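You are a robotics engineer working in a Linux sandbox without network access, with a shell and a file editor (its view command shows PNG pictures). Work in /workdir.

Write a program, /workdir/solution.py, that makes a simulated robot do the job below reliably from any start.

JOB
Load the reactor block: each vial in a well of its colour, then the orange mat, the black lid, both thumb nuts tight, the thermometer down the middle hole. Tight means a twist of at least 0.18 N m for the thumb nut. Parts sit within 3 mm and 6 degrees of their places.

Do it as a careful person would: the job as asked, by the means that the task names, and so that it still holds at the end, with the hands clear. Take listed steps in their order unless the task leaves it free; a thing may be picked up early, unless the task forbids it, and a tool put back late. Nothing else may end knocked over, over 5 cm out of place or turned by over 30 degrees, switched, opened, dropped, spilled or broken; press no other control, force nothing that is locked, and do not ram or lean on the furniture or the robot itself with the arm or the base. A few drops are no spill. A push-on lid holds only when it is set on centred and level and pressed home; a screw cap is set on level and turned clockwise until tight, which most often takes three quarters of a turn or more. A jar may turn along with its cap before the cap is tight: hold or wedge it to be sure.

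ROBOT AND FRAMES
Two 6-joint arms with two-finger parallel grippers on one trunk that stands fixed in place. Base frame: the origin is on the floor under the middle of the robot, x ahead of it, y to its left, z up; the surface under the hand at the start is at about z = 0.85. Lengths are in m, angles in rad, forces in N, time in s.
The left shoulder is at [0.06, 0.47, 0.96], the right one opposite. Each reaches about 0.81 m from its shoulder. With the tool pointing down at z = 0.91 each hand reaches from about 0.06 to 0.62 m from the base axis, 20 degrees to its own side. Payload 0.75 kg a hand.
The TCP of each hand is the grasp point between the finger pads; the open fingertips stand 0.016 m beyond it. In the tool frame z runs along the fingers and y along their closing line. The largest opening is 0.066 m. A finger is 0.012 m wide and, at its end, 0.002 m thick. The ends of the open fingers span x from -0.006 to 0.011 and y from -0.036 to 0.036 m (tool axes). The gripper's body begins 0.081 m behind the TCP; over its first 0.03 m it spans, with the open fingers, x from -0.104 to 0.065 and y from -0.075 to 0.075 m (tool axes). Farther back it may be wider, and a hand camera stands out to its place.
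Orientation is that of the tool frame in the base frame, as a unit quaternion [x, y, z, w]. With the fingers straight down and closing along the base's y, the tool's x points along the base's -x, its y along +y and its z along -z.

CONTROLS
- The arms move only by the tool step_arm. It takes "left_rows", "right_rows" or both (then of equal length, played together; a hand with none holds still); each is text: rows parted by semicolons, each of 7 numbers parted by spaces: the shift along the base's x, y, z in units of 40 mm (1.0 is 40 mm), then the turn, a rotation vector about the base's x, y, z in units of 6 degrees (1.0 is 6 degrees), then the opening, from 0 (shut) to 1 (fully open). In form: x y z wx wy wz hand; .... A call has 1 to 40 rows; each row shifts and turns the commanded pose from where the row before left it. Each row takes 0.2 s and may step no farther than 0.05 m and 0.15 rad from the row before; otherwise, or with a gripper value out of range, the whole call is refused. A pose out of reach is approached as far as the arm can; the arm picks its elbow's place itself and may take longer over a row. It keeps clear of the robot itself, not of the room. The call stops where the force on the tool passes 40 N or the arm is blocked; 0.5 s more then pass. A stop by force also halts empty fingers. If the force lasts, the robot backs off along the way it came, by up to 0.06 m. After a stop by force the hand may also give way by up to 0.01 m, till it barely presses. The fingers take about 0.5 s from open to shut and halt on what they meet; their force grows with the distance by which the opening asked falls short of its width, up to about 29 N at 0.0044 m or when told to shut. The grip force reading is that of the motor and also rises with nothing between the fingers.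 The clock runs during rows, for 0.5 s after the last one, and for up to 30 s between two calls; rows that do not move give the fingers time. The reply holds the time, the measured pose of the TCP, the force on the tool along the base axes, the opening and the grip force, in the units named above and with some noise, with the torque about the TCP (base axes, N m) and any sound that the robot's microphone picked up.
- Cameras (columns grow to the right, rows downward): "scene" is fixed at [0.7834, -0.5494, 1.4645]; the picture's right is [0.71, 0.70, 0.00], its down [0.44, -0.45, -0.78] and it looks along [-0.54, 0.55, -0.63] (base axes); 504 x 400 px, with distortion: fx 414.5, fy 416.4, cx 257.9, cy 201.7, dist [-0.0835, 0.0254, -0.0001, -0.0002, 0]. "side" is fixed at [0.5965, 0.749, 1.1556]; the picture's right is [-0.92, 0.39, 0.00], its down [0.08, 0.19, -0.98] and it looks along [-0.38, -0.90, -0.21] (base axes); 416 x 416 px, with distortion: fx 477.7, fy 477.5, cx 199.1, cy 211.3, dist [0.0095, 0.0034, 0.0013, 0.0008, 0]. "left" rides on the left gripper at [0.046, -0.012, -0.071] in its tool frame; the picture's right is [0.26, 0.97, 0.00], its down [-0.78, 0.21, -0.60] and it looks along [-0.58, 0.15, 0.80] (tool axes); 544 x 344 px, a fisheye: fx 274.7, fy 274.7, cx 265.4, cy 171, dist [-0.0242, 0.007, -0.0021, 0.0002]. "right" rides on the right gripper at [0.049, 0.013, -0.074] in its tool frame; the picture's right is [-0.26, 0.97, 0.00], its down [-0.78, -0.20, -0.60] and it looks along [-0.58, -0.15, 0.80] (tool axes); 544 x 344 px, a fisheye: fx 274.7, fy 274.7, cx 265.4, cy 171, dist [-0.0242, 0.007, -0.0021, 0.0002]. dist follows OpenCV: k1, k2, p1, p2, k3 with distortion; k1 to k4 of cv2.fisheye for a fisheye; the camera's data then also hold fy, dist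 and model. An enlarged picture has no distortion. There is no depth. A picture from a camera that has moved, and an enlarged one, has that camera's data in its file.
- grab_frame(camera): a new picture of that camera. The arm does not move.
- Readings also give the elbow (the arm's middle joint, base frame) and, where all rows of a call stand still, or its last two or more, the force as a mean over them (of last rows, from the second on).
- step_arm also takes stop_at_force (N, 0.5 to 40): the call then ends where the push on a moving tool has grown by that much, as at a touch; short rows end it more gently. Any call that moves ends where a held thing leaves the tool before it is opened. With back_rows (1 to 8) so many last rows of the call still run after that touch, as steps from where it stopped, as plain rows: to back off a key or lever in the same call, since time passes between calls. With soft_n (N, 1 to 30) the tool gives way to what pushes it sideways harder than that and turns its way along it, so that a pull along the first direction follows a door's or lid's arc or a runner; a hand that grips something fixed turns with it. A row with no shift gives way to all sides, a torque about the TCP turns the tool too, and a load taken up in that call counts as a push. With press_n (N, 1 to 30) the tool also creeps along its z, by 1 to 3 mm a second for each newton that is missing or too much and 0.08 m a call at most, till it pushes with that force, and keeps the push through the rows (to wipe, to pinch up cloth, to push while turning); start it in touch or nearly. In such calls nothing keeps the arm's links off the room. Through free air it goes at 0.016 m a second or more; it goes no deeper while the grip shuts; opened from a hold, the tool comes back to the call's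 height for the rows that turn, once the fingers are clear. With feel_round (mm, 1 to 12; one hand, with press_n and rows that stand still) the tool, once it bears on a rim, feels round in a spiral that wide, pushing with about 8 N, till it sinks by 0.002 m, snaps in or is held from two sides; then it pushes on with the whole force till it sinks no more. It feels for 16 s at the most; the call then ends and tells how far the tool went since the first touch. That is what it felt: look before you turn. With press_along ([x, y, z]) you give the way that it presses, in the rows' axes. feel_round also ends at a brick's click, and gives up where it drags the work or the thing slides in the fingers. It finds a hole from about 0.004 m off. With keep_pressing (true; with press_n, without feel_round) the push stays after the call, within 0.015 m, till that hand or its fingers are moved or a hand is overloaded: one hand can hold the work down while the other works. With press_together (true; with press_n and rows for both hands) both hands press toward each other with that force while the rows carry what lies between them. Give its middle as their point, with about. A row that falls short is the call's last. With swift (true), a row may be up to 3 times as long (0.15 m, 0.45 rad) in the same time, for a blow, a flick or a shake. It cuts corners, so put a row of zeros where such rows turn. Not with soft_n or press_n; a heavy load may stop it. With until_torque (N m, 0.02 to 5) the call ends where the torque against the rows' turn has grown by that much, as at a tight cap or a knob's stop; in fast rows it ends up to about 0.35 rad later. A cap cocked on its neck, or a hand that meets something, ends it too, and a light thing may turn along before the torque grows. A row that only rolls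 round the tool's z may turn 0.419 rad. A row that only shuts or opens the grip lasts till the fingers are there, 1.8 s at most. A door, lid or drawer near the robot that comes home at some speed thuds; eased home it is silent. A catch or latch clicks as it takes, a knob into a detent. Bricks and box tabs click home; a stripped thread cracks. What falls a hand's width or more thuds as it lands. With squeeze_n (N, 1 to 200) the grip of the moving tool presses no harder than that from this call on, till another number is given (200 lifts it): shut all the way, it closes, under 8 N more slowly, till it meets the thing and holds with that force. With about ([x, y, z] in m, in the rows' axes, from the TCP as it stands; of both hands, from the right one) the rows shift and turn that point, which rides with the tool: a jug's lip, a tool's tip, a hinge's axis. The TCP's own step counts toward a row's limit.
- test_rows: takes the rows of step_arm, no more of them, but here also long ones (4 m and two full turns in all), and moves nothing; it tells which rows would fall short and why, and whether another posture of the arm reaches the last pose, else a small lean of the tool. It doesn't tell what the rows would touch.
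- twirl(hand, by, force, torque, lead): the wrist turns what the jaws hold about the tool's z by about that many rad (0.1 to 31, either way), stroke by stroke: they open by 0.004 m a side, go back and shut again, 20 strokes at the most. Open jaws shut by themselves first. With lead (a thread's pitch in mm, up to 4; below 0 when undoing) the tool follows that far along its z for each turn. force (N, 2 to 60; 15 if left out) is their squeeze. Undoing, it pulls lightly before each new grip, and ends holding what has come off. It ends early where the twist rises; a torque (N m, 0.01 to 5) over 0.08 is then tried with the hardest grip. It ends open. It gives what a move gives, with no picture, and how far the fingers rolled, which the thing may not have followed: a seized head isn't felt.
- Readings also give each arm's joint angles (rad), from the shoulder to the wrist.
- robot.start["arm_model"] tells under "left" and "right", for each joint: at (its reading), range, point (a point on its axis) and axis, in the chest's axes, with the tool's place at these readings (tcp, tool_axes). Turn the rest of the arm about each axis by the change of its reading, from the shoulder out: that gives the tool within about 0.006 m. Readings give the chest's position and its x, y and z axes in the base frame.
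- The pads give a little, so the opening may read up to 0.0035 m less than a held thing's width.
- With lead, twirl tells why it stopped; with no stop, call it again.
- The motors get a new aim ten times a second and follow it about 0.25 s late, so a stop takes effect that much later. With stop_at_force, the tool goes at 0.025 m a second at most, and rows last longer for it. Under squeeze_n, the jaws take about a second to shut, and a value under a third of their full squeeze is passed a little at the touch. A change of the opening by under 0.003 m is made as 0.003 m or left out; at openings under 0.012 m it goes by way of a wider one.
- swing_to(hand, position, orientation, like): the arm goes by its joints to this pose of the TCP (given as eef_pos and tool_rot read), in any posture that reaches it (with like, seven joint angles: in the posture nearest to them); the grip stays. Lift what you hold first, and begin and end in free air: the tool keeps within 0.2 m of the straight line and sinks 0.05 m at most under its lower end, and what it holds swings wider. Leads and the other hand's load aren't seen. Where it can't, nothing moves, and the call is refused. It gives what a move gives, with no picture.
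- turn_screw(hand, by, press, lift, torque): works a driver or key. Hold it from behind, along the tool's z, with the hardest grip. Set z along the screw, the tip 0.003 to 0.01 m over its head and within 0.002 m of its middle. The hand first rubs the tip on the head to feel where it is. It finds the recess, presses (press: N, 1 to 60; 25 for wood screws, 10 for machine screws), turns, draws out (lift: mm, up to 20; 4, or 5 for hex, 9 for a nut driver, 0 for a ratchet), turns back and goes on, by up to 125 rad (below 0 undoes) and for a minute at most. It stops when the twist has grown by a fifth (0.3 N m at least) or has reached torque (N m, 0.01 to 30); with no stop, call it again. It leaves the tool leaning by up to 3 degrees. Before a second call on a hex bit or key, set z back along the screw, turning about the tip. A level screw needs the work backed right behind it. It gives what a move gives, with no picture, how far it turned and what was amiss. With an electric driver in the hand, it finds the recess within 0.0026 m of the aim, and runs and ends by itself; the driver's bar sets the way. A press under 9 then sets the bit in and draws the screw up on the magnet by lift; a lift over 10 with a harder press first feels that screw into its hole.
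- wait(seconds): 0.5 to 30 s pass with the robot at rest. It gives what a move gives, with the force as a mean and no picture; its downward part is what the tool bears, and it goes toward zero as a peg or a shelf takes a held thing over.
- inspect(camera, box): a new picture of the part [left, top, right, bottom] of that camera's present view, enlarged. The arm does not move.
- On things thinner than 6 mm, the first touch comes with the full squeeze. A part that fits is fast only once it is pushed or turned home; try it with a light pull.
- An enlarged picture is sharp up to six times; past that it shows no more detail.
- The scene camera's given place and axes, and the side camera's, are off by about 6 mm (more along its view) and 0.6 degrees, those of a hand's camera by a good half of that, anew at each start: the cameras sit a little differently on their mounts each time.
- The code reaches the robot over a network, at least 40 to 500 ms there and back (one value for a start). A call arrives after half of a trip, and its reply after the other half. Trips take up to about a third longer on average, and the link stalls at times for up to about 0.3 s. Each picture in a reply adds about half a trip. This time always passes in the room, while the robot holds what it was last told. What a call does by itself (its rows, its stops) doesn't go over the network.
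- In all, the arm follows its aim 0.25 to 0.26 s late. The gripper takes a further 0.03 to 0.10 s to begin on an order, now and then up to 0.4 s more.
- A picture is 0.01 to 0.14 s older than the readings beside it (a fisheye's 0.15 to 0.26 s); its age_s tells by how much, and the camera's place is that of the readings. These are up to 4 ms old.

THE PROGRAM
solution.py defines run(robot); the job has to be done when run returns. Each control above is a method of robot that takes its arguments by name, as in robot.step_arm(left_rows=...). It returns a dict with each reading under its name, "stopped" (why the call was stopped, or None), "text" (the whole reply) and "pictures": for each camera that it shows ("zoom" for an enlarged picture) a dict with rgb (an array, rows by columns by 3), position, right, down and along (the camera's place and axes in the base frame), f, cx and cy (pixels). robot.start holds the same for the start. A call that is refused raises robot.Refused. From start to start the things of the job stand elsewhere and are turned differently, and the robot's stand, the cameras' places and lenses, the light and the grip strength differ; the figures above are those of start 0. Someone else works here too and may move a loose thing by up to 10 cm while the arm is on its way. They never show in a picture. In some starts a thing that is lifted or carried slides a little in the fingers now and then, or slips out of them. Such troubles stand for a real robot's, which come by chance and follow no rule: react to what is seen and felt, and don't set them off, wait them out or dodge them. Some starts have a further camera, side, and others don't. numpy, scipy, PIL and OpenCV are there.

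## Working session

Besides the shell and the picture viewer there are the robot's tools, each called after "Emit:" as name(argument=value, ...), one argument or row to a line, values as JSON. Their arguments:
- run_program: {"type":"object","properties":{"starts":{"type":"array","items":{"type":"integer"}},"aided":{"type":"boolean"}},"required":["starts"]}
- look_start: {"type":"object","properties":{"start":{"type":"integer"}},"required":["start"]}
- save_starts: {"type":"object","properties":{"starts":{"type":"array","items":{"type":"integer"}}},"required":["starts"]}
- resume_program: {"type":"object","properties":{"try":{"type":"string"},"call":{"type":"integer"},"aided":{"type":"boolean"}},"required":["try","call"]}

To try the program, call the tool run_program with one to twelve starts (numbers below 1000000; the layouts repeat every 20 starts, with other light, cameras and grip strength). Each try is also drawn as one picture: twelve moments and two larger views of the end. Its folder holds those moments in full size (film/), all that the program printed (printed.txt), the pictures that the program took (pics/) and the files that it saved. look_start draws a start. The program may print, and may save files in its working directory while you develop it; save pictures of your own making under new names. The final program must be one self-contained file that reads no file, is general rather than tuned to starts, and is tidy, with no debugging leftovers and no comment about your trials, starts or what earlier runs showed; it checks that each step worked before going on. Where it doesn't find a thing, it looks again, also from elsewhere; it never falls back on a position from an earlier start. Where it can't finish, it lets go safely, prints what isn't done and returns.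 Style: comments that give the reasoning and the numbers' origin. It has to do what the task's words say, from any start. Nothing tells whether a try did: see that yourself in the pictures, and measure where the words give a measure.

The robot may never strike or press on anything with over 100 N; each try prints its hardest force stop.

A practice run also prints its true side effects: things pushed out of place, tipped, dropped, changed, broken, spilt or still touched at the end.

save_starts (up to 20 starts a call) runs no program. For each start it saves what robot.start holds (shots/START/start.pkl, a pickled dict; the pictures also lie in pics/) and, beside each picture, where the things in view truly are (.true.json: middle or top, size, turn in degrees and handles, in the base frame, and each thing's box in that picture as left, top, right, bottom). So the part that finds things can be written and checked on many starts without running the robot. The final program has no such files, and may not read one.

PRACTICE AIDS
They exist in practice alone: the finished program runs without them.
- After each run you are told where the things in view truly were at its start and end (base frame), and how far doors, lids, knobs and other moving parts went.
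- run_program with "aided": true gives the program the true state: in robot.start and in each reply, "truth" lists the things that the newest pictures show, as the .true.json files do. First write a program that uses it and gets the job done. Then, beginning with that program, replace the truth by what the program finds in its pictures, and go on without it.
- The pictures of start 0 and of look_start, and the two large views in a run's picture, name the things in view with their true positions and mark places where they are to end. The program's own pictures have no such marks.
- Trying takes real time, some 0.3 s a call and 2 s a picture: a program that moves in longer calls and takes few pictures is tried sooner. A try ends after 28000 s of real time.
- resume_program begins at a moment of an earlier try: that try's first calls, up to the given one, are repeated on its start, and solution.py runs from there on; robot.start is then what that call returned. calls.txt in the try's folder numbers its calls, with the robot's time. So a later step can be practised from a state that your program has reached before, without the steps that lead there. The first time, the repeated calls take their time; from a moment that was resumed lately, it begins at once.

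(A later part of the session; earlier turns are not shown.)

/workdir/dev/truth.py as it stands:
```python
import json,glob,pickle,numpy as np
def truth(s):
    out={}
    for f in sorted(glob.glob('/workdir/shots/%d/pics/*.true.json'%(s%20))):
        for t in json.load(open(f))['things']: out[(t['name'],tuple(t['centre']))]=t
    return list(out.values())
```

```bash
cd /workdir && ls . src dev runs | head -150
```

```text
.:
dev
pics
runs
shots
solution.py
src
start0
v

dev:
a1.py
a2.py
a3.py
a4.py
a5.py
a6.py
a7.py
a8.py
a9.py
b1.py
b2.py
b3.py
b4.py
b5.py
b6.py
b7.py
b8.py
base.py
build.sh
cal1.pkl
cal9.pkl
e1.py
e2.py
e3.py
e4.py
e5.py
fake.py
lib.py
mont.py
montage.py
plot.py
tail.py
truth.py
vis0.py

runs:
002_start19
003_start0
004_start0
004_start15
004_start3
004_start8
005_start0
005_start13
005_start5
006_start0
006_start15
006_start3
006_start4
006_start8
007_start0
007_start15
007_start3
007_start4
008_start0
008_start13
008_start18
008_start5
009_start109
009_start131
009_start152
009_start173
009_start194
009_start21
009_start217
009_start238
009_start259
009_start44
009_start65
009_start86

src:
p1_arm.py
p2_vision.py
p3_calibrate.py
```

```bash
cd /workdir && cat src/p1_arm.py
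```

```text
"""Loads the reactor block: vials, mat, lid, thumb nuts, thermometer."""
import copy
import itertools

import cv2
import numpy as np
from scipy import ndimage
from scipy.optimize import least_squares

MM = 0.001
DEG = np.pi / 180
X, Y, Z = np.eye(3)


class Trouble(Exception):
    """A step did not work out; the message says what was seen or felt."""


# ---------------------------------------------------------------- poses (4 x 4 matrices)

def pose(at=(0, 0, 0), turn=(0, 0, 0)):
    T = np.eye(4)
    T[:3, :3] = cv2.Rodrigues(np.array(turn, float))[0]
    T[:3, 3] = at
    return T


def inverse(T):
    return np.linalg.inv(T)


def carry(T, points):
    return np.asarray(points) @ T[:3, :3].T + T[:3, 3]


def shifted(T, by):
    return pose(by) @ T


def unit(v):
    return v / np.maximum(np.linalg.norm(v, axis=-1, keepdims=True), 1e-12)


def norm(v):
    return np.linalg.norm(v, axis=-1)


def turn_between(A, B):
    """The rotation vector, in base axes, that takes pose A's axes to B's."""
    return cv2.Rodrigues(B[:3, :3] @ A[:3, :3].T)[0].ravel()


def between(A, B, share):
    T = pose(turn=share * turn_between(A, B)) @ A
    T[:3, 3] = A[:3, 3] + share * (B[:3, 3] - A[:3, 3])
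    return T


def tool_pose(at, heading, lean=0.0, roll=0.0):
    """Fingers down, the camera looking toward `heading`; `lean` swings the tips that way."""
    return pose(at, heading * Z) @ pose(turn=roll * X) @ pose(turn=(np.pi - lean) * Y)


def from_quaternion(at, q):
    sine = norm(np.array(q[:3]))
    return pose(at, 2 * np.arctan2(sine, q[3]) * unit(np.array(q[:3])))


# ---------------------------------------------------------------- the arm

# Links as robot.start["arm_model"] gives them: upper arm with a 60 mm crank, forearm, hand.
AXES = (Z, Y, Y, Z, Y, Z)
LINKS = ((0, 0, 0), (0.0595, 0, 0.3), (0, 0, 0.2), (0, 0, 0.1), (0, 0, 0.105), (0, 0, 0.0947))
HAND_LENGTH = 0.1997
# Its joint ranges less a margin; the elbow also keeps 20 degrees off the stretched pose.
JOINT_LOW = np.array([-2.9, -1.7, 0.5, -2.6, 0.25, -2.95])
JOINT_HIGH = np.array([2.9, 1.17, 2.9, 2.6, 2.13, 2.95])
# Rough link masses (kg) and their places: they only shape the sag, whose size is calibrated.
MASSES = ((0, (0, 0, 0)), (0.8, (0.03, 0, 0.15)), (0.35, (0, 0, 0.1)), (0.4, (0, 0, 0.05)),
          (0.15, (0, 0, 0.1)), (0.6, (-0.02, 0, 0.005)))
# Half the change of command that friction swallows when a joint reverses (rad, measured).
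DEAD_BAND = np.array([2.5, 11.5, 9.0, 3.5, 3.5, 3.0]) * 1e-3
# Expected size of the arm's errors: 6 joint zeros (rad), sag of joints 2 to 5 (rad per N m),
# the stand's shift and tilt, the camera's shift and turn on its mount.
ERROR_SIZE = np.r_[[2 * DEG] * 6, 0.2 * DEG, 0.3 * DEG, 0.5 * DEG, 0.5 * DEG,
                   [2 * MM] * 3, [0.4 * DEG] * 2, [6 * MM] * 3, [0.4 * DEG] * 3]
FULL_OPENING = 66 * MM


class Arm:
    """One arm. Poses are true ones: the readings corrected by the calibrated errors."""

    def __init__(self, robot, side):
        start = robot.start
        self.robot, self.side = robot, side
        self.shoulder = np.add(start["arm_model"][side]["point"][1], start["chest position"])
        self.errors = np.zeros(len(ERROR_SIZE))
        self.reply = start
        self.mount = inverse(self.read_pose()) @ camera_pose(start["pictures"][side])
        self.q = self.solve(self.read_pose())
        self.aim = self.solve(tool_pose(start[side + "_eef_pos"], 0))
        self.slack = np.zeros(6)  # how far into its dead band each joint's command lies
        self.opening = FULL_OPENING

    def read(self, name):
        return np.array(self.reply[f"{self.side}_{name}"])

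    def read_pose(self):
        return from_quaternion(self.read("eef_pos"), self.read("tool_rot"))

    def chain(self, q):
        """The frame of each joint, then the tool's."""
        frames, T = [], pose(self.shoulder)
        for axis, angle, link in zip(AXES, q, LINKS):
            T = T @ pose(turn=axis * angle)
            frames.append(T)
            T = T @ pose(link)
        return frames + [T]

    def solve(self, T):
        """Joint angles, elbow up, for a pose of the ideal arm; NaN if it is too far."""
        d = T[:3, 3] - HAND_LENGTH * T[:3, 2] - self.shoulder
        upper, fore, span = np.hypot(0.0595, 0.3), 0.3, norm(d)
        if span >= upper + fore:
            return np.full(6, np.nan)
        line = np.arctan2(norm(d[:2]), d[2])
        q1 = np.arctan2(d[1], d[0])
        q2 = line - np.arccos((upper**2 + span**2 - fore**2) / (2 * upper * span)) - np.arctan2(0.0595, 0.3)
        pitch = line + np.arccos((fore**2 + span**2 - upper**2) / (2 * fore * span))
        W = (pose(turn=q1 * Z) @ pose(turn=pitch * Y)).T @ T
        return np.array([q1, q2, pitch - q2, np.arctan2(W[1, 2], W[0, 2]),
                         np.arccos(np.clip(W[2, 2], -1, 1)), np.arctan2(W[2, 1], -W[2, 0])])

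    def sag(self, q, errors):
        """True minus read joint angles: wrong zeros, and flex under the links' weight."""
        frames = np.array(self.chain(q)[:6])
        mass = np.array([m for m, _ in MASSES])
        moment = mass[:, None] * [carry(F, c) for F, (_, c) in zip(frames, MASSES)]
        lever = np.cumsum(moment[::-1], 0)[::-1] - np.cumsum(mass[::-1])[::-1, None] * frames[:, :3, 3]
        axes = np.einsum("kij,kj->ki", frames[:, :3, :3], AXES)
        torque = 9.81 * (lever[:, 0] * axes[:, 1] - lever[:, 1] * axes[:, 0])
        return errors[:6] + np.r_[0, errors[6:10], 0] * torque

    def stand(self, errors):
        return pose(self.shoulder + errors[10:13], [*errors[13:15], 0]) @ pose(-self.shoulder)

    def tool_at(self, q, errors=None):
        errors = self.errors if errors is None else errors
        return self.stand(errors) @ self.chain(q + self.sag(q, errors))[-1]

    def camera_in_tool(self, errors=None):
        errors = self.errors if errors is None else errors
        return shifted(self.mount, errors[15:18]) @ pose(turn=errors[18:21])

    @property
    def tool(self):
        return self.tool_at(self.q)

    def joints_for(self, T):
        """The joint readings at which the tool truly has pose T."""
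        true = self.solve(inverse(self.stand(self.errors)) @ T)
        if np.isnan(true[0]):
            return true
        return true - self.sag(true - self.errors[:6], self.errors)

    def reaches(self, *poses):
        return all(np.all((q > JOINT_LOW) & (q < JOINT_HIGH)) for q in map(self.joints_for, poses))

    def bearing(self, point):
        return np.arctan2(point[1] - self.shoulder[1], point[0] - self.shoulder[0])

    # ---- moving

    def send(self, aims, **options):
        """Commands a list of joint angles, one to a row, and reads where the arm has got to."""
        poses = [self.chain(q)[-1] for q in [self.aim, *aims]]
        rows = []
        for A, B in zip(poses, poses[1:]):
            step, turn = B[:3, 3] - A[:3, 3], turn_between(A, B)
            parts = int(max(norm(step) / 0.049, norm(turn) / 0.147)) + 1  # the limits of a row
            row = [*step / parts / 0.04, *turn / parts / (6 * DEG), self.opening / FULL_OPENING]
            rows += [" ".join(f"{v:.5f}" for v in row)] * parts
        for first in range(0, len(rows), 40):
            self.reply = self.robot.step_arm(**{self.side + "_rows": ";".join(rows[first:first + 40])}, **options)
            if self.reply["stopped"]:
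                break
        q = self.solve(self.read_pose())
        self.slack = np.clip(self.slack + aims[-1] - self.aim - (q - self.q), -DEAD_BAND, DEAD_BAND)
        self.aim, self.q = aims[-1], q

    def follow(self, path, **options):
        """Moves through joint angles. Each joint's command leads by its dead band, and ends
        in the middle of that band, where the joint does not creep."""
        bias = self.aim - self.q - self.slack
        aims, lead, last = [], np.zeros(6), self.q
        for q in path:
            moves = abs(q - last) > 0.6e-3
            lead = np.where(moves, np.sign(q - last) * DEAD_BAND, lead)
            last = np.where(moves, q, last)
            aims.append(last + bias + lead)
        self.send(aims + [aims[-1]] * 2 + [last + bias], **options)
        self.slack = np.zeros(6)

    def line(self, T, step=25 * MM, **options):
        """Moves the tool straight to T, by `step` a row."""
        A = self.tool
        rows = int(max(norm(T[:3, 3] - A[:3, 3]) / step, norm(turn_between(A, T)) / 0.12)) + 1
        path = [self.joints_for(between(A, T, k / rows)) for k in range(1, rows + 1)]
        if np.isnan(path).any():
            raise Trouble("a place is out of reach")
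        self.follow(path, **options)

    def swing(self, T):
        """Moves to T by the joints, which never leaves the arm's range on the way."""
        q = self.joints_for(T)
        rows = int(max(abs(q - self.q) / [0.07, 0.07, 0.09, 0.12, 0.12, 0.13])) + 1
        self.follow(np.linspace(self.q, q, rows + 1)[1:])

    def grip(self, opening, rows=2, **options):
        self.opening = opening
        self.send([self.aim] * rows, **options)


def camera_pose(shot):
    T = np.eye(4)
    T[:3] = np.c_[shot["right"], shot["down"], shot["along"], shot["position"]]
    U, _, V = np.linalg.svd(T[:3, :3])
    T[:3, :3] = U @ V
    return T
```

```bash
cd /workdir && cat src/p2_vision.py
```

```text
# ---------------------------------------------------------------- pictures

# The patch of bench within the arms' reach, and the grid of its top views.
AREA_LOW, AREA_HIGH = np.array([0.17, -0.45]), np.array([0.70, 0.47])
GRID = np.stack(np.meshgrid(*[np.arange(a, b, MM) for a, b in zip(AREA_LOW, AREA_HIGH)], indexing="ij"), -1)
TIP = 16 * MM  # the fingertips, beyond the TCP
HUES = {"red": 0, "yellow": 45, "green": 132, "blue": 220, "purple": 272, "orange": 17}


def tint(colour):
    """A function of RGB values: how strongly they have this colour, about 0.5 for full paint."""
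    def strength(rgb):
        r, g, b = np.moveaxis(rgb, -1, 0)
        chroma = (r - (g + b) / 2 + 0.866j * (g - b)) * np.exp(-1j * HUES[colour] * DEG)
        return np.maximum(chroma.real - 2 * abs(chroma.imag), 0) / (np.maximum(np.maximum(r, g), b) + 25)
    return strength


def vividness(rgb):
    return np.ptp(rgb, axis=-1) / (rgb.max(-1) + 25)


def darkness(rgb):
    return -0.5 * np.log(rgb.sum(-1) + 40)


class Picture:
    """A hand camera's picture, whole (fisheye) or enlarged (pinhole)."""

    def __init__(self, arm, shot):
        self.arm = arm
        self.rgb = cv2.GaussianBlur(shot["rgb"].astype(np.float32), (0, 0), 0.6)
        self.f, self.middle = shot["f"], np.array([shot["cx"], shot["cy"]])
        self.lens = shot["dist"] if shot.get("model") == "fisheye" else None
        self.q = arm.solve(camera_pose(shot) @ inverse(arm.mount))
        self.opening = float(arm.read("gripper_width"))
        self.locate()

    def locate(self):
        """Works out from the arm's calibration where the camera was and what the fingers hide."""
        self.tool = self.arm.tool_at(self.q)
        self.camera = self.tool @ self.arm.camera_in_tool()
        self.eye = self.camera[:3, 3]
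        self.open = np.ones(self.rgb.shape[:2], np.float32)
        for side in (-1, 1):
            outline = self.project(carry(self.tool, finger_points(side, self.opening)))
            cv2.fillConvexPoly(self.open, cv2.convexHull(np.int32(outline.clip(-9999, 9999))), 0)
        if self.lens is not None:  # the lens leaves the corners black
            rows, columns = np.indices(self.open.shape)
            self.open *= np.hypot(columns - self.middle[0], rows - self.middle[1]) < 1.0 * self.f

    def project(self, points, camera=None):
        P = carry(inverse(self.camera if camera is None else camera), points)
        x, y, z = P[..., 0], P[..., 1], P[..., 2]
        if self.lens is None:
            scale = 1 / np.maximum(z, 1e-3)
        else:
            r = np.sqrt(x * x + y * y) + 1e-9
            angle = np.arctan2(r, z)
            scale = angle * np.polyval([*self.lens[3::-1], 1], angle * angle) / r
        return P[..., :2] * (self.f * scale)[..., None] + self.middle

    def sample(self, uv, layer=None):
        """The picture's colours (or another layer's values) at these places; 0 outside it."""
        flat = uv.reshape(-1, uv.shape[-2], 2).astype(np.float32)
        values = cv2.remap(self.rgb if layer is None else layer, flat, None, cv2.INTER_LINEAR)
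        return values.reshape(uv.shape[:-1] + values.shape[2:])

    def shows(self, points):
        return self.sample(self.project(points), self.open) > 0.99

    def from_above(self, height):
        """The level plane at this height on GRID, and where it is in view."""
        uv = self.project(np.dstack([GRID, np.full(GRID.shape[:2], height)]))
        return self.sample(uv), self.sample(uv, self.open) > 0.99

    def edges(self, points, along, outward, feature, reach):
        """Seeks the edge across each model point, within `reach` metres. With a feature, it is
        where that falls going outward; without, any change of colour. Gives its place, its normal,
        the size of a pixel there, and which points have an edge."""
        uv = self.project(points)
        normal = unit(self.project(points + 1e-4 * along) - uv) @ [[0, 1], [-1, 0]]
        normal *= np.sign(np.sum(normal * (self.project(points + 1e-4 * outward) - uv), 1))[:, None]
        pixel = norm(points - self.eye) / self.f
        width = max(reach / np.median(pixel), 2.0)
        steps = np.arange(-int(2 * width) - 3, int(2 * width) + 4) / 2
        across = uv[:, None] + steps[:, None] * normal[:, None]
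        rgb = self.sample(across)
        if feature:
            level = feature(rgb)
            rise = level[:, :-4] - level[:, 4:]
        else:
            rise = norm(rgb[:, :-4] - rgb[:, 4:]) / (rgb[:, 2:-2].sum(-1) + 60)
        steps, rows = steps[2:-2], np.arange(len(uv))
        peak = 1 + np.argmax((rise * np.exp(-0.5 * (steps / width) ** 2))[:, 1:-1], 1)
        before, top, after = (rise[rows, peak + k] for k in (-1, 0, 1))
        offset = steps[peak] + np.clip(0.25 * (after - before) / np.maximum(2 * top - before - after, 1e-6), -0.5, 0.5)
        found = uv + offset[:, None] * normal
        return found, normal, pixel, top > (0.03 if feature else 0.012)


def finger_points(side, opening):
    """Points along the edges of a finger, in tool axes. It was measured in side views: the rows
    give a height over the tip, x of the back and front, y of the inner and outer face."""
    cuts = MM * np.array([[0, -1.2, 8.8, 0, 1.6], [45, -18, 17.2, 4.5, 22.4], [62, -27, 28, 6.2, 28], [72, -25, 25, 7.2, 28]])
    up = np.arange(0, 73, 4) * MM
    back, front, inner, outer = (np.interp(up, cuts[:, 0], column) for column in cuts[:, 1:].T)
    return np.concatenate([np.c_[x, side * (opening / 2 + y), TIP - up]
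                           for x in (back, (back + front) / 2, front) for y in (inner, outer)])


# ---------------------------------------------------------------- fitting outlines to edges
# An outline is a function of the eye's place in the thing's axes. It gives a list of
# (curve, feature); a curve's rows hold a point, the direction along it and the one outward.

def circle(radius, z=0.0, centre=(0, 0), count=24):
    angle = np.arange(count) * 2 * np.pi / count
    out = np.c_[np.cos(angle), np.sin(angle), 0 * angle]
    return np.c_[radius * out + [*centre, z], np.cross(Z, out), out]


def segment(a, b, outward, count=10):
    share = (np.arange(count)[:, None] + 0.5) / count
    return np.c_[a + share * np.subtract(b, a), np.tile(np.r_[np.subtract(b, a), outward], (count, 1))]


def near_arc(eye, radius, z, outward, count=36):
    """The part of a circle round the z axis that faces the eye; `outward` is up or down."""
    curve = circle(radius, z, count=count)
    curve = curve[np.sum(curve[:, 6:8] * unit(eye[:2] - curve[:, :2]), 1) > 0.25]
    curve[:, 6:] = outward * Z
    return curve


def flanks(eye, radius, low, high, count=12):
    """The two straight edges that the eye sees of a cylinder round the z axis."""
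    half = np.arccos(min(radius / norm(eye[:2]), 1))
    out = [np.array([np.cos(a), np.sin(a), 0]) for a in np.arctan2(eye[1], eye[0]) + np.array([-half, half])]
    return np.vstack([segment(radius * o + low * Z, radius * o + high * Z, o, count) for o in out])


def fit(outline, guess, pictures, spread, reaches=(3 * MM, 1.5 * MM, 0.7 * MM), hidden=True):
    """The pose near `guess` at which the outline lies on the pictures' edges, and the share
    of its visible points that do. `spread` is how far off the guess may be in the thing's own
    axes: three shifts, three turns."""
    x, stiffness = np.zeros(6), np.diag(1 / np.square(spread))
    for reach in reaches:
        T = guess @ pose(x[:3], x[3:])
        found, in_view = [], 0
        for picture in pictures:
            for curve, feature in outline(carry(inverse(T), picture.eye)):
                if hidden and len(curve):
                    curve = curve[picture.shows(carry(T, curve[:, :3]))]
                if len(curve):
                    uv, normal, pixel, ok = picture.edges(carry(T, curve[:, :3]), curve[:, 3:6] @ T[:3, :3].T,
                                                          curve[:, 6:] @ T[:3, :3].T, feature, reach)
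                    found.append((picture, curve[ok, :3], uv[ok], normal[ok], pixel[ok]))
                    in_view += len(curve)
        if sum(len(f[1]) for f in found) < 8:
            return T, 0.0
        pixel = np.concatenate([f[4] for f in found])
        # An edge is good to a tenth of a mm plus a third of a pixel. Neighbours err alike,
        # so a picture's points count as twenty independent ones at most.
        noise = 0.1 * MM + pixel / 3
        worth = min(1, 20 * len(pictures) / len(pixel)) / noise**2

        def misses(v):
            T = guess @ pose(v[:3], v[3:])
            return pixel * np.concatenate([np.sum((p.project(carry(T, P)) - uv) * n, 1) for p, P, uv, n, _ in found])

        miss = misses(x)
        slope = np.array([misses(x + 1e-5 * e) - miss for e in np.eye(6)]).T / 1e-5
        step = np.zeros(6)
        for slack in (1, 0.5, 0.25, 0.15, 0.1):
            weight = worth / (1 + ((miss + slope @ step) / np.maximum(slack * reach, noise)) ** 2)
            step = -np.linalg.solve(slope.T * weight @ slope + stiffness, slope.T * weight @ miss + stiffness @ x)
        x = x + step
    return guess @ pose(x[:3], x[3:]), np.sum(abs(miss + slope @ step) < 2 * noise) / max(in_view, 16)


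# ---------------------------------------------------------------- finding round things in top views

def ring_mean(level, inner, outer):
    """At each cell of a top view, the mean over the ring between these radii (mm)."""
    size = int(outer) + 1
    r = np.hypot(*np.mgrid[-size:size + 1, -size:size + 1])
    kernel = np.clip(outer - r + 0.5, 0, 1) * np.clip(r - inner + 0.5 + (inner == 0), 0, 1)
    return cv2.filter2D(level.astype(np.float32), -1, kernel / kernel.sum())


def peaks(score, least, apart=9, most=25):
    """The places (x, y) of the highest local maxima in a top view."""
    cells = np.argwhere((score > least) & (score == cv2.dilate(score, np.ones((2 * apart + 1,) * 2))))
    return GRID[tuple(cells[np.argsort(-score[tuple(cells.T)])[:most]].T)]


def match(pattern, spots, stretch=0.2):
    """Lays a plane pattern over the spots, letting it stretch a little. Gives the indices of
    the pattern's points that were met, and their spots."""
    a, b = pattern[:, :2] @ [1, 1j], spots @ [1, 1j]
    i, j = np.nonzero(np.triu(abs(a - a[:, None]) > 0.7 * abs(a - a[:, None]).max()))
    k, m = np.nonzero(b != b[:, None])
    ratio = (b[m] - b[k]) / (a[j] - a[i])[:, None]
    pair, other = np.nonzero(abs(abs(ratio) - 1) < stretch)
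    if not len(pair):
        return [], []
    laid = b[k[other], None] + ratio[pair, other, None] * (a - a[i[pair], None])
    gaps = abs(laid[:, :, None] - b)
    best = gaps[np.argmin(np.minimum(gaps.min(2), 5 * MM).sum(1))]
    met = np.nonzero(best.min(1) < 5 * MM)[0]
    return met, spots[best.argmin(1)[met]]


def level_pose(pattern, spots, height):
    """The level pose that takes the pattern's points nearest to the spots."""
    a, b = pattern[:, :2] @ [1, 1j], spots @ [1, 1j]
    turn = np.angle(np.vdot(a - a.mean(), b - b.mean()))
    middle = b.mean() - np.exp(1j * turn) * a.mean()
    return pose([middle.real, middle.imag, height], turn * Z)
```

```bash
cd /workdir && cat src/p3_calibrate.py dev/e5.py dev/tail.py dev/build.sh dev/lib.py
```

```text
# ---------------------------------------------------------------- calibrating the arms
# The readings are some degrees off, far too much for these fits. The block's ten rings and the
# rack's ten holes are exact grids on level faces, so views of them show each arm's errors.

BENCH = 0.85


class Grid:
    """Two rows of five round marks on a level face. Its pose is their middle, x along the rows."""

    def __init__(self, pitch, row_gap, height, radius, feature, inside):
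        self.marks = np.array([[i * pitch, j * row_gap / 2, 0] for j in (-1, 1) for i in range(-2, 3)])
        self.height, self.radius, self.feature, self.inside = height, radius, feature, inside
        self.pose = None

    def outline(self, eye):
        return [(np.vstack([circle(self.radius, 0, mark[:2], 20) for mark in self.marks]), self.feature)]

    def search(self, picture):
        """Finds the grid anywhere in a picture: the marks that show and their places in it."""
        rgb, seen = picture.from_above(self.height)
        level, r = self.feature(rgb), self.radius / MM
        score = ring_mean(level, self.inside / MM, r) - ring_mean(level, r + 1, r + 3)
        if self.inside:
            score = np.minimum(score, ring_mean(level, self.inside / MM, r) - ring_mean(level, 0, self.inside / MM - 1))
        else:  # the block's wells are dark too, but have coloured rims
            score *= ring_mean(vividness(rgb) > 0.35, r, r + 8) < 0.25
        met, spots = match(self.marks, peaks(score * (ring_mean(seen, 0, r + 3) > 0.99), 0.14))
        if len(met) < 7 or np.ptp(self.marks[met, 0]) < np.ptp(self.marks[:, 0]):
            return None  # without both end columns, it could be a column off
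        marks = self.marks[met]
        found = level_pose(marks, spots, self.height)
        if self.pose is None:
            self.pose = found
        elif found[:3, 0] @ self.pose[:3, 0] < 0:
            marks = -marks
        return marks, picture.project(np.c_[spots, np.full(len(spots), self.height)])

    def trace(self, picture):
        """The same, finer, by the marks' edges near where they are expected."""
        marks = self.marks[picture.shows(carry(self.pose, self.marks))]
        if len(marks) >= 5:
            T, support = fit(self.outline, self.pose, [picture], [4 * MM] * 3 + [2 * DEG] * 3)
            if support > 0.6:
                return marks, picture.project(carry(T, marks))
        return None


def fingertip_outline(eye, opening=FULL_OPENING):
    """The last 25 mm of the open fingers as the hand's camera sees them; slopes as measured."""
    curves = []
    for side in (-1, 1):
        def corner(x, y, up):
            return np.array([x * MM, side * (opening / 2 + y * MM), TIP - up * MM])
        curves += [segment(corner(9.17, 2.53, 2), corner(13.47, 13.18, 25), [1, side, 0], 12),
                   segment(corner(7.8, 0, 0), corner(-0.2, 0, 0), [0, -side, 0], 6),
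                   segment(corner(-1.88, 0.2, 2), corner(-10.23, 2.5, 25), [0, -side, 0], 12)]
    return [(np.vstack(curves), darkness)]


def find_fingertips(pictures):
    """Where the corners of the open fingertips lie in the arm's camera, whose place on its mount
    may be over a centimetre off. In the mean of several pictures the fingers stand out sharp."""
    mean = copy.copy(pictures[0])
    mean.rgb = np.mean([p.rgb for p in pictures], 0)
    curve = fingertip_outline(None)[0][0]
    shifts = np.mgrid[-12:13, -12:13, -24:25:2].reshape(3, -1).T * MM @ mean.camera[:3, :3].T
    inside, outside = (mean.sample(mean.project(shifts[:, None] + carry(mean.tool, curve[:, :3] + d * unit(curve[:, 6:]))),
                                   darkness(mean.rgb)) for d in (-MM, MM))
    guess = shifted(mean.tool, shifts[np.argmax((inside - outside).sum(1))])
    T, support = fit(fingertip_outline, guess, [mean], [4 * MM] * 3 + [0.5 * DEG] * 3, (2 * MM, MM, MM), hidden=False)
    if support < 0.7:
        raise Trouble(f"the {mean.arm.side} camera doesn't show its fingertips")
    corners = np.array([[x * MM, side * FULL_OPENING / 2, TIP] for x in (-1.2, 8.8) for side in (-1, 1)])
    return mean, corners, mean.project(carry(T, corners))


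def adjust(arms, tips, sightings):
    """Finds the arms' errors and the grids' poses that best explain the fingertips' places and
    the sightings (picture, grid, marks, places). Gives each sighting's miss in pixels."""
    grids = list({id(s[1]): s[1] for s in sightings}.values())
    size = len(ERROR_SIZE)

    def unpack(x):
        errors = {arm: x[k * size:(k + 1) * size] * ERROR_SIZE for k, arm in enumerate(arms)}
        moves = x[len(arms) * size:].reshape(-1, 3)
        return errors, {g: g.pose @ pose([0.02 * m[0], 0.02 * m[1], 0], 0.1 * m[2] * Z) for g, m in zip(grids, moves)}

    cameras = {}

    def misses(x):
        errors, poses = unpack(x)
        out = []
        for picture, grid, marks, uv in sightings:
            key = (picture, errors[picture.arm].tobytes())
            if key not in cameras:
                cameras[key] = picture.arm.tool_at(picture.q, errors[picture.arm]) @ picture.arm.camera_in_tool(errors[picture.arm])
            out.append((picture.project(carry(poses[grid], marks), cameras[key]) - uv).ravel())
        return out + [4 * (p.project(corners, p.arm.camera_in_tool(errors[p.arm])) - uv).ravel() for p, corners, uv in tips]

    def cost(x):  # good to half a pixel; large misses count less than squared
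        miss = np.concatenate(misses(x)) / 0.5
        return np.r_[miss / (1 + miss**2 / 4) ** 0.25, x]

    x = least_squares(cost, np.concatenate([arm.errors / ERROR_SIZE for arm in arms] + [np.zeros(3 * len(grids))]),
                      diff_step=None, ftol=1e-3, max_nfev=25).x
    left_over = [np.sqrt(np.mean(m**2)) for m in misses(x)[:len(sightings)]]
    errors, poses = unpack(x)
    for arm in arms:
        arm.errors = errors[arm]
    for grid in grids:
        grid.pose = poses[grid]
    return np.array(left_over)


def calibrate(arms, grids, pictures):
    """Calibrates both arms from whole pictures taken with open fingers. True if they all agree."""
    tips = [find_fingertips([p for p in pictures if p.arm is arm]) for arm in arms]
    for method in (Grid.search, Grid.search, Grid.trace, Grid.trace):
        sightings = [(p, g, *found) for p in pictures for g in grids if (found := method(g, p))]
        if any(g.pose is None for g in grids):
            return False
        misses = adjust(arms, tips, sightings)
        for picture in pictures:
            picture.locate()
    good = [(p.arm, g) for (p, g, _, _), miss in zip(sightings, misses) if miss < 0.8]
    print("cal", [[good.count((a, g)) for g in grids] for a in arms], np.round(np.sort(misses)[-3:], 2), round(np.median(misses), 2))  # DEV
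    return all(sum(a is arm for a, _ in good) >= 6 for arm in arms) and len(good) > 0.85 * len(sightings)


# Views for the survey, as the right arm takes them (the left one mirrors them): at the grid on
# its own side or the other one, a shift from there, heading, lean, roll (degrees) and distance.
# They turn every joint widely, and between them they cover the bench.
SURVEY = [(0, (0, 0), 10, -15, 0, 0.32), (0, (0, 0), -40, 0, -15, 0.23), (0, (0, 0), 0, 10, 20, 0.21),
          (0, (0, 0), 60, 0, 0, 0.24), (0, (0, 0), 110, -10, -10, 0.26), (0, (0, 0), 40, 30, 0, 0.24),
          (0, (-0.1, 0.14), 20, -20, 0, 0.26), (0, (0.1, 0.14), 10, -5, 0, 0.27),
          (1, (0, 0), 15, 0, 20, 0.3), (1, (0, 0), 75, 5, 0, 0.3)]
TRAVEL = 1.0  # a TCP height at which the fingers and their load clear everything on the bench


def view_pose(arm, point, heading, lean, roll, distance):
    """A tool pose that shows the point just over the fingertips (20 degrees off the tool's axis).
    If that is out of reach, the view comes more and more from the arm's own side."""
    for give in np.linspace(0, 1, 11):
        T = tool_pose((0, 0, 0), heading + give * (arm.bearing(point) - heading),
                      lean + give * (35 * DEG - lean), roll * (1 - give))
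        sight = arm.mount[:3, 3] + (distance + 0.15 * give) * np.array([-np.sin(20 * DEG), 0, np.cos(20 * DEG)])
        T[:3, 3] = point - T[:3, :3] @ sight
        T[2, 3] = max(T[2, 3], TRAVEL)
        if arm.reaches(T):
            return T
    return None
def run(robot):
    arms=[Arm(robot,'right'),Arm(robot,'left')]
    grids=[Grid(.03,.03,.885,.01255,vividness,.0094),Grid(.042,.042,.868,.008,darkness,0)]
    def park(a): a.swing(tool_pose([0.22,0.52*np.sign(a.shoulder[1]),1.08],0))
    P=[]
    for k,a in enumerate(arms):
        park(arms[1-k]); s=1-2*k
        for other,shift,head,lean,roll,d in SURVEY:
            j=(k+other)%2; g=grids[j]
            pt=(g.pose[:3,3] if g.pose is not None else np.array([.42,.13*(2*j-1),g.height]))+[*shift,0]
            T=view_pose(a,pt,s*head*DEG,lean*DEG,s*roll*DEG,d)
            if T is None: print('none',k,head); continue
            a.swing(T); P.append(Picture(a,robot.grab_frame(camera=a.side)['pictures'][a.side]))
            for g in grids:
                if g.pose is None: g.search(P[-1])
    t=_time.process_time(); print(calibrate(arms,grids,P),round(_time.process_time()-t))


# ======== dev harness (not part of the final program) ========
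import pickle as _pickle, time as _time, traceback as _tb
class Spy:
    def __init__(s, robot):
        s._r = robot; s.Refused = robot.Refused; s.start = robot.start; s.log = [('start', {}, s._strip(robot.start))]
    def _strip(s, r):
        r = dict(r); r['pictures'] = {k: {a: b for a, b in p.items() if a != 'rgb'} for k, p in r.get('pictures', {}).items()}; return r
    def __getattr__(s, name):
        f = getattr(s._r, name)
        def call(**k):
            t = _time.time(); r = f(**k); e = s._strip(r); e['real'] = _time.time() - t; s.log.append((name, k, e)); return r
        return call
    def save(s): _pickle.dump(s.log, open('log.pkl', 'wb'))
_run = run
def run(robot):
    spy = Spy(robot)
    try: _run(spy)
    except Exception: print(_tb.format_exc()[-700:])
    finally: spy.save()
#!/bin/sh
# usage: build.sh [extra dev files]; "final" = no harness
cd /workdir
if [ "$1" = final ]; then cat src/p*.py > solution.py; else cat src/p*.py "$@" dev/tail.py > solution.py; fi
python3 -c "import ast;ast.parse(open('/workdir/solution.py').read())"
import sys,os,pickle,glob,types,time
sys.path[:0]=['/workdir','/workdir/dev']
import numpy as np,cv2
from mont import mont
from truth import truth
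np.set_printoptions(precision=2,suppress=True,linewidth=200)
def load(extra=()):
    S=types.ModuleType('solution'); sys.modules['solution']=S
    for f in sorted(glob.glob('/workdir/src/p*.py'))+list(extra): exec(compile(open(f).read(),f,'exec'),S.__dict__)
    return S
def log(run):
    d='/workdir/runs/'+run; L=pickle.load(open(d+'/log.pkl','rb'))
    F=iter(sorted((f for f in glob.glob(d+'/pics/*.png') if '/000_' not in f),key=lambda f:int(os.path.basename(f).split('_')[0])))
    for i,(n,k,r) in enumerate(L):
        for c,p in r['pictures'].items():
            f='%s/pics/000_%s.png'%(d,c) if i==0 else next(F,'')
            p['file']=f
            if os.path.exists(f): p['rgb']=cv2.imread(f)[...,::-1].copy()
    return L
def pictures(S,run):
    L=log(run); rob=types.SimpleNamespace(start=L[0][2]); arms={h:S.Arm(rob,h) for h in('left','right')}; out=[]
    for i,(n,k,r) in enumerate(L):
        if 'left_eef_pos' in r:
            for a in arms.values(): a.reply=r
        for c,p in r['pictures'].items():
            h=k.get('camera',c)
            if h in arms: P=S.Picture(arms[h],p); P.i=i; out.append(P)
    return arms,out
def bgr(P): return np.ascontiguousarray(np.clip(P if isinstance(P,np.ndarray) else P.rgb,0,255).astype(np.uint8)[...,::-1])
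def dots(im,uv,col=(255,0,255),s=1,r=1):
    for u in np.reshape(uv,(-1,2)):
        if np.all(np.abs(u)<5000): cv2.circle(im,tuple(int(v) for v in np.round(((u+.5)*s-.5)*8)),int(r*8),col,-1,cv2.LINE_AA,3)
    return im
```

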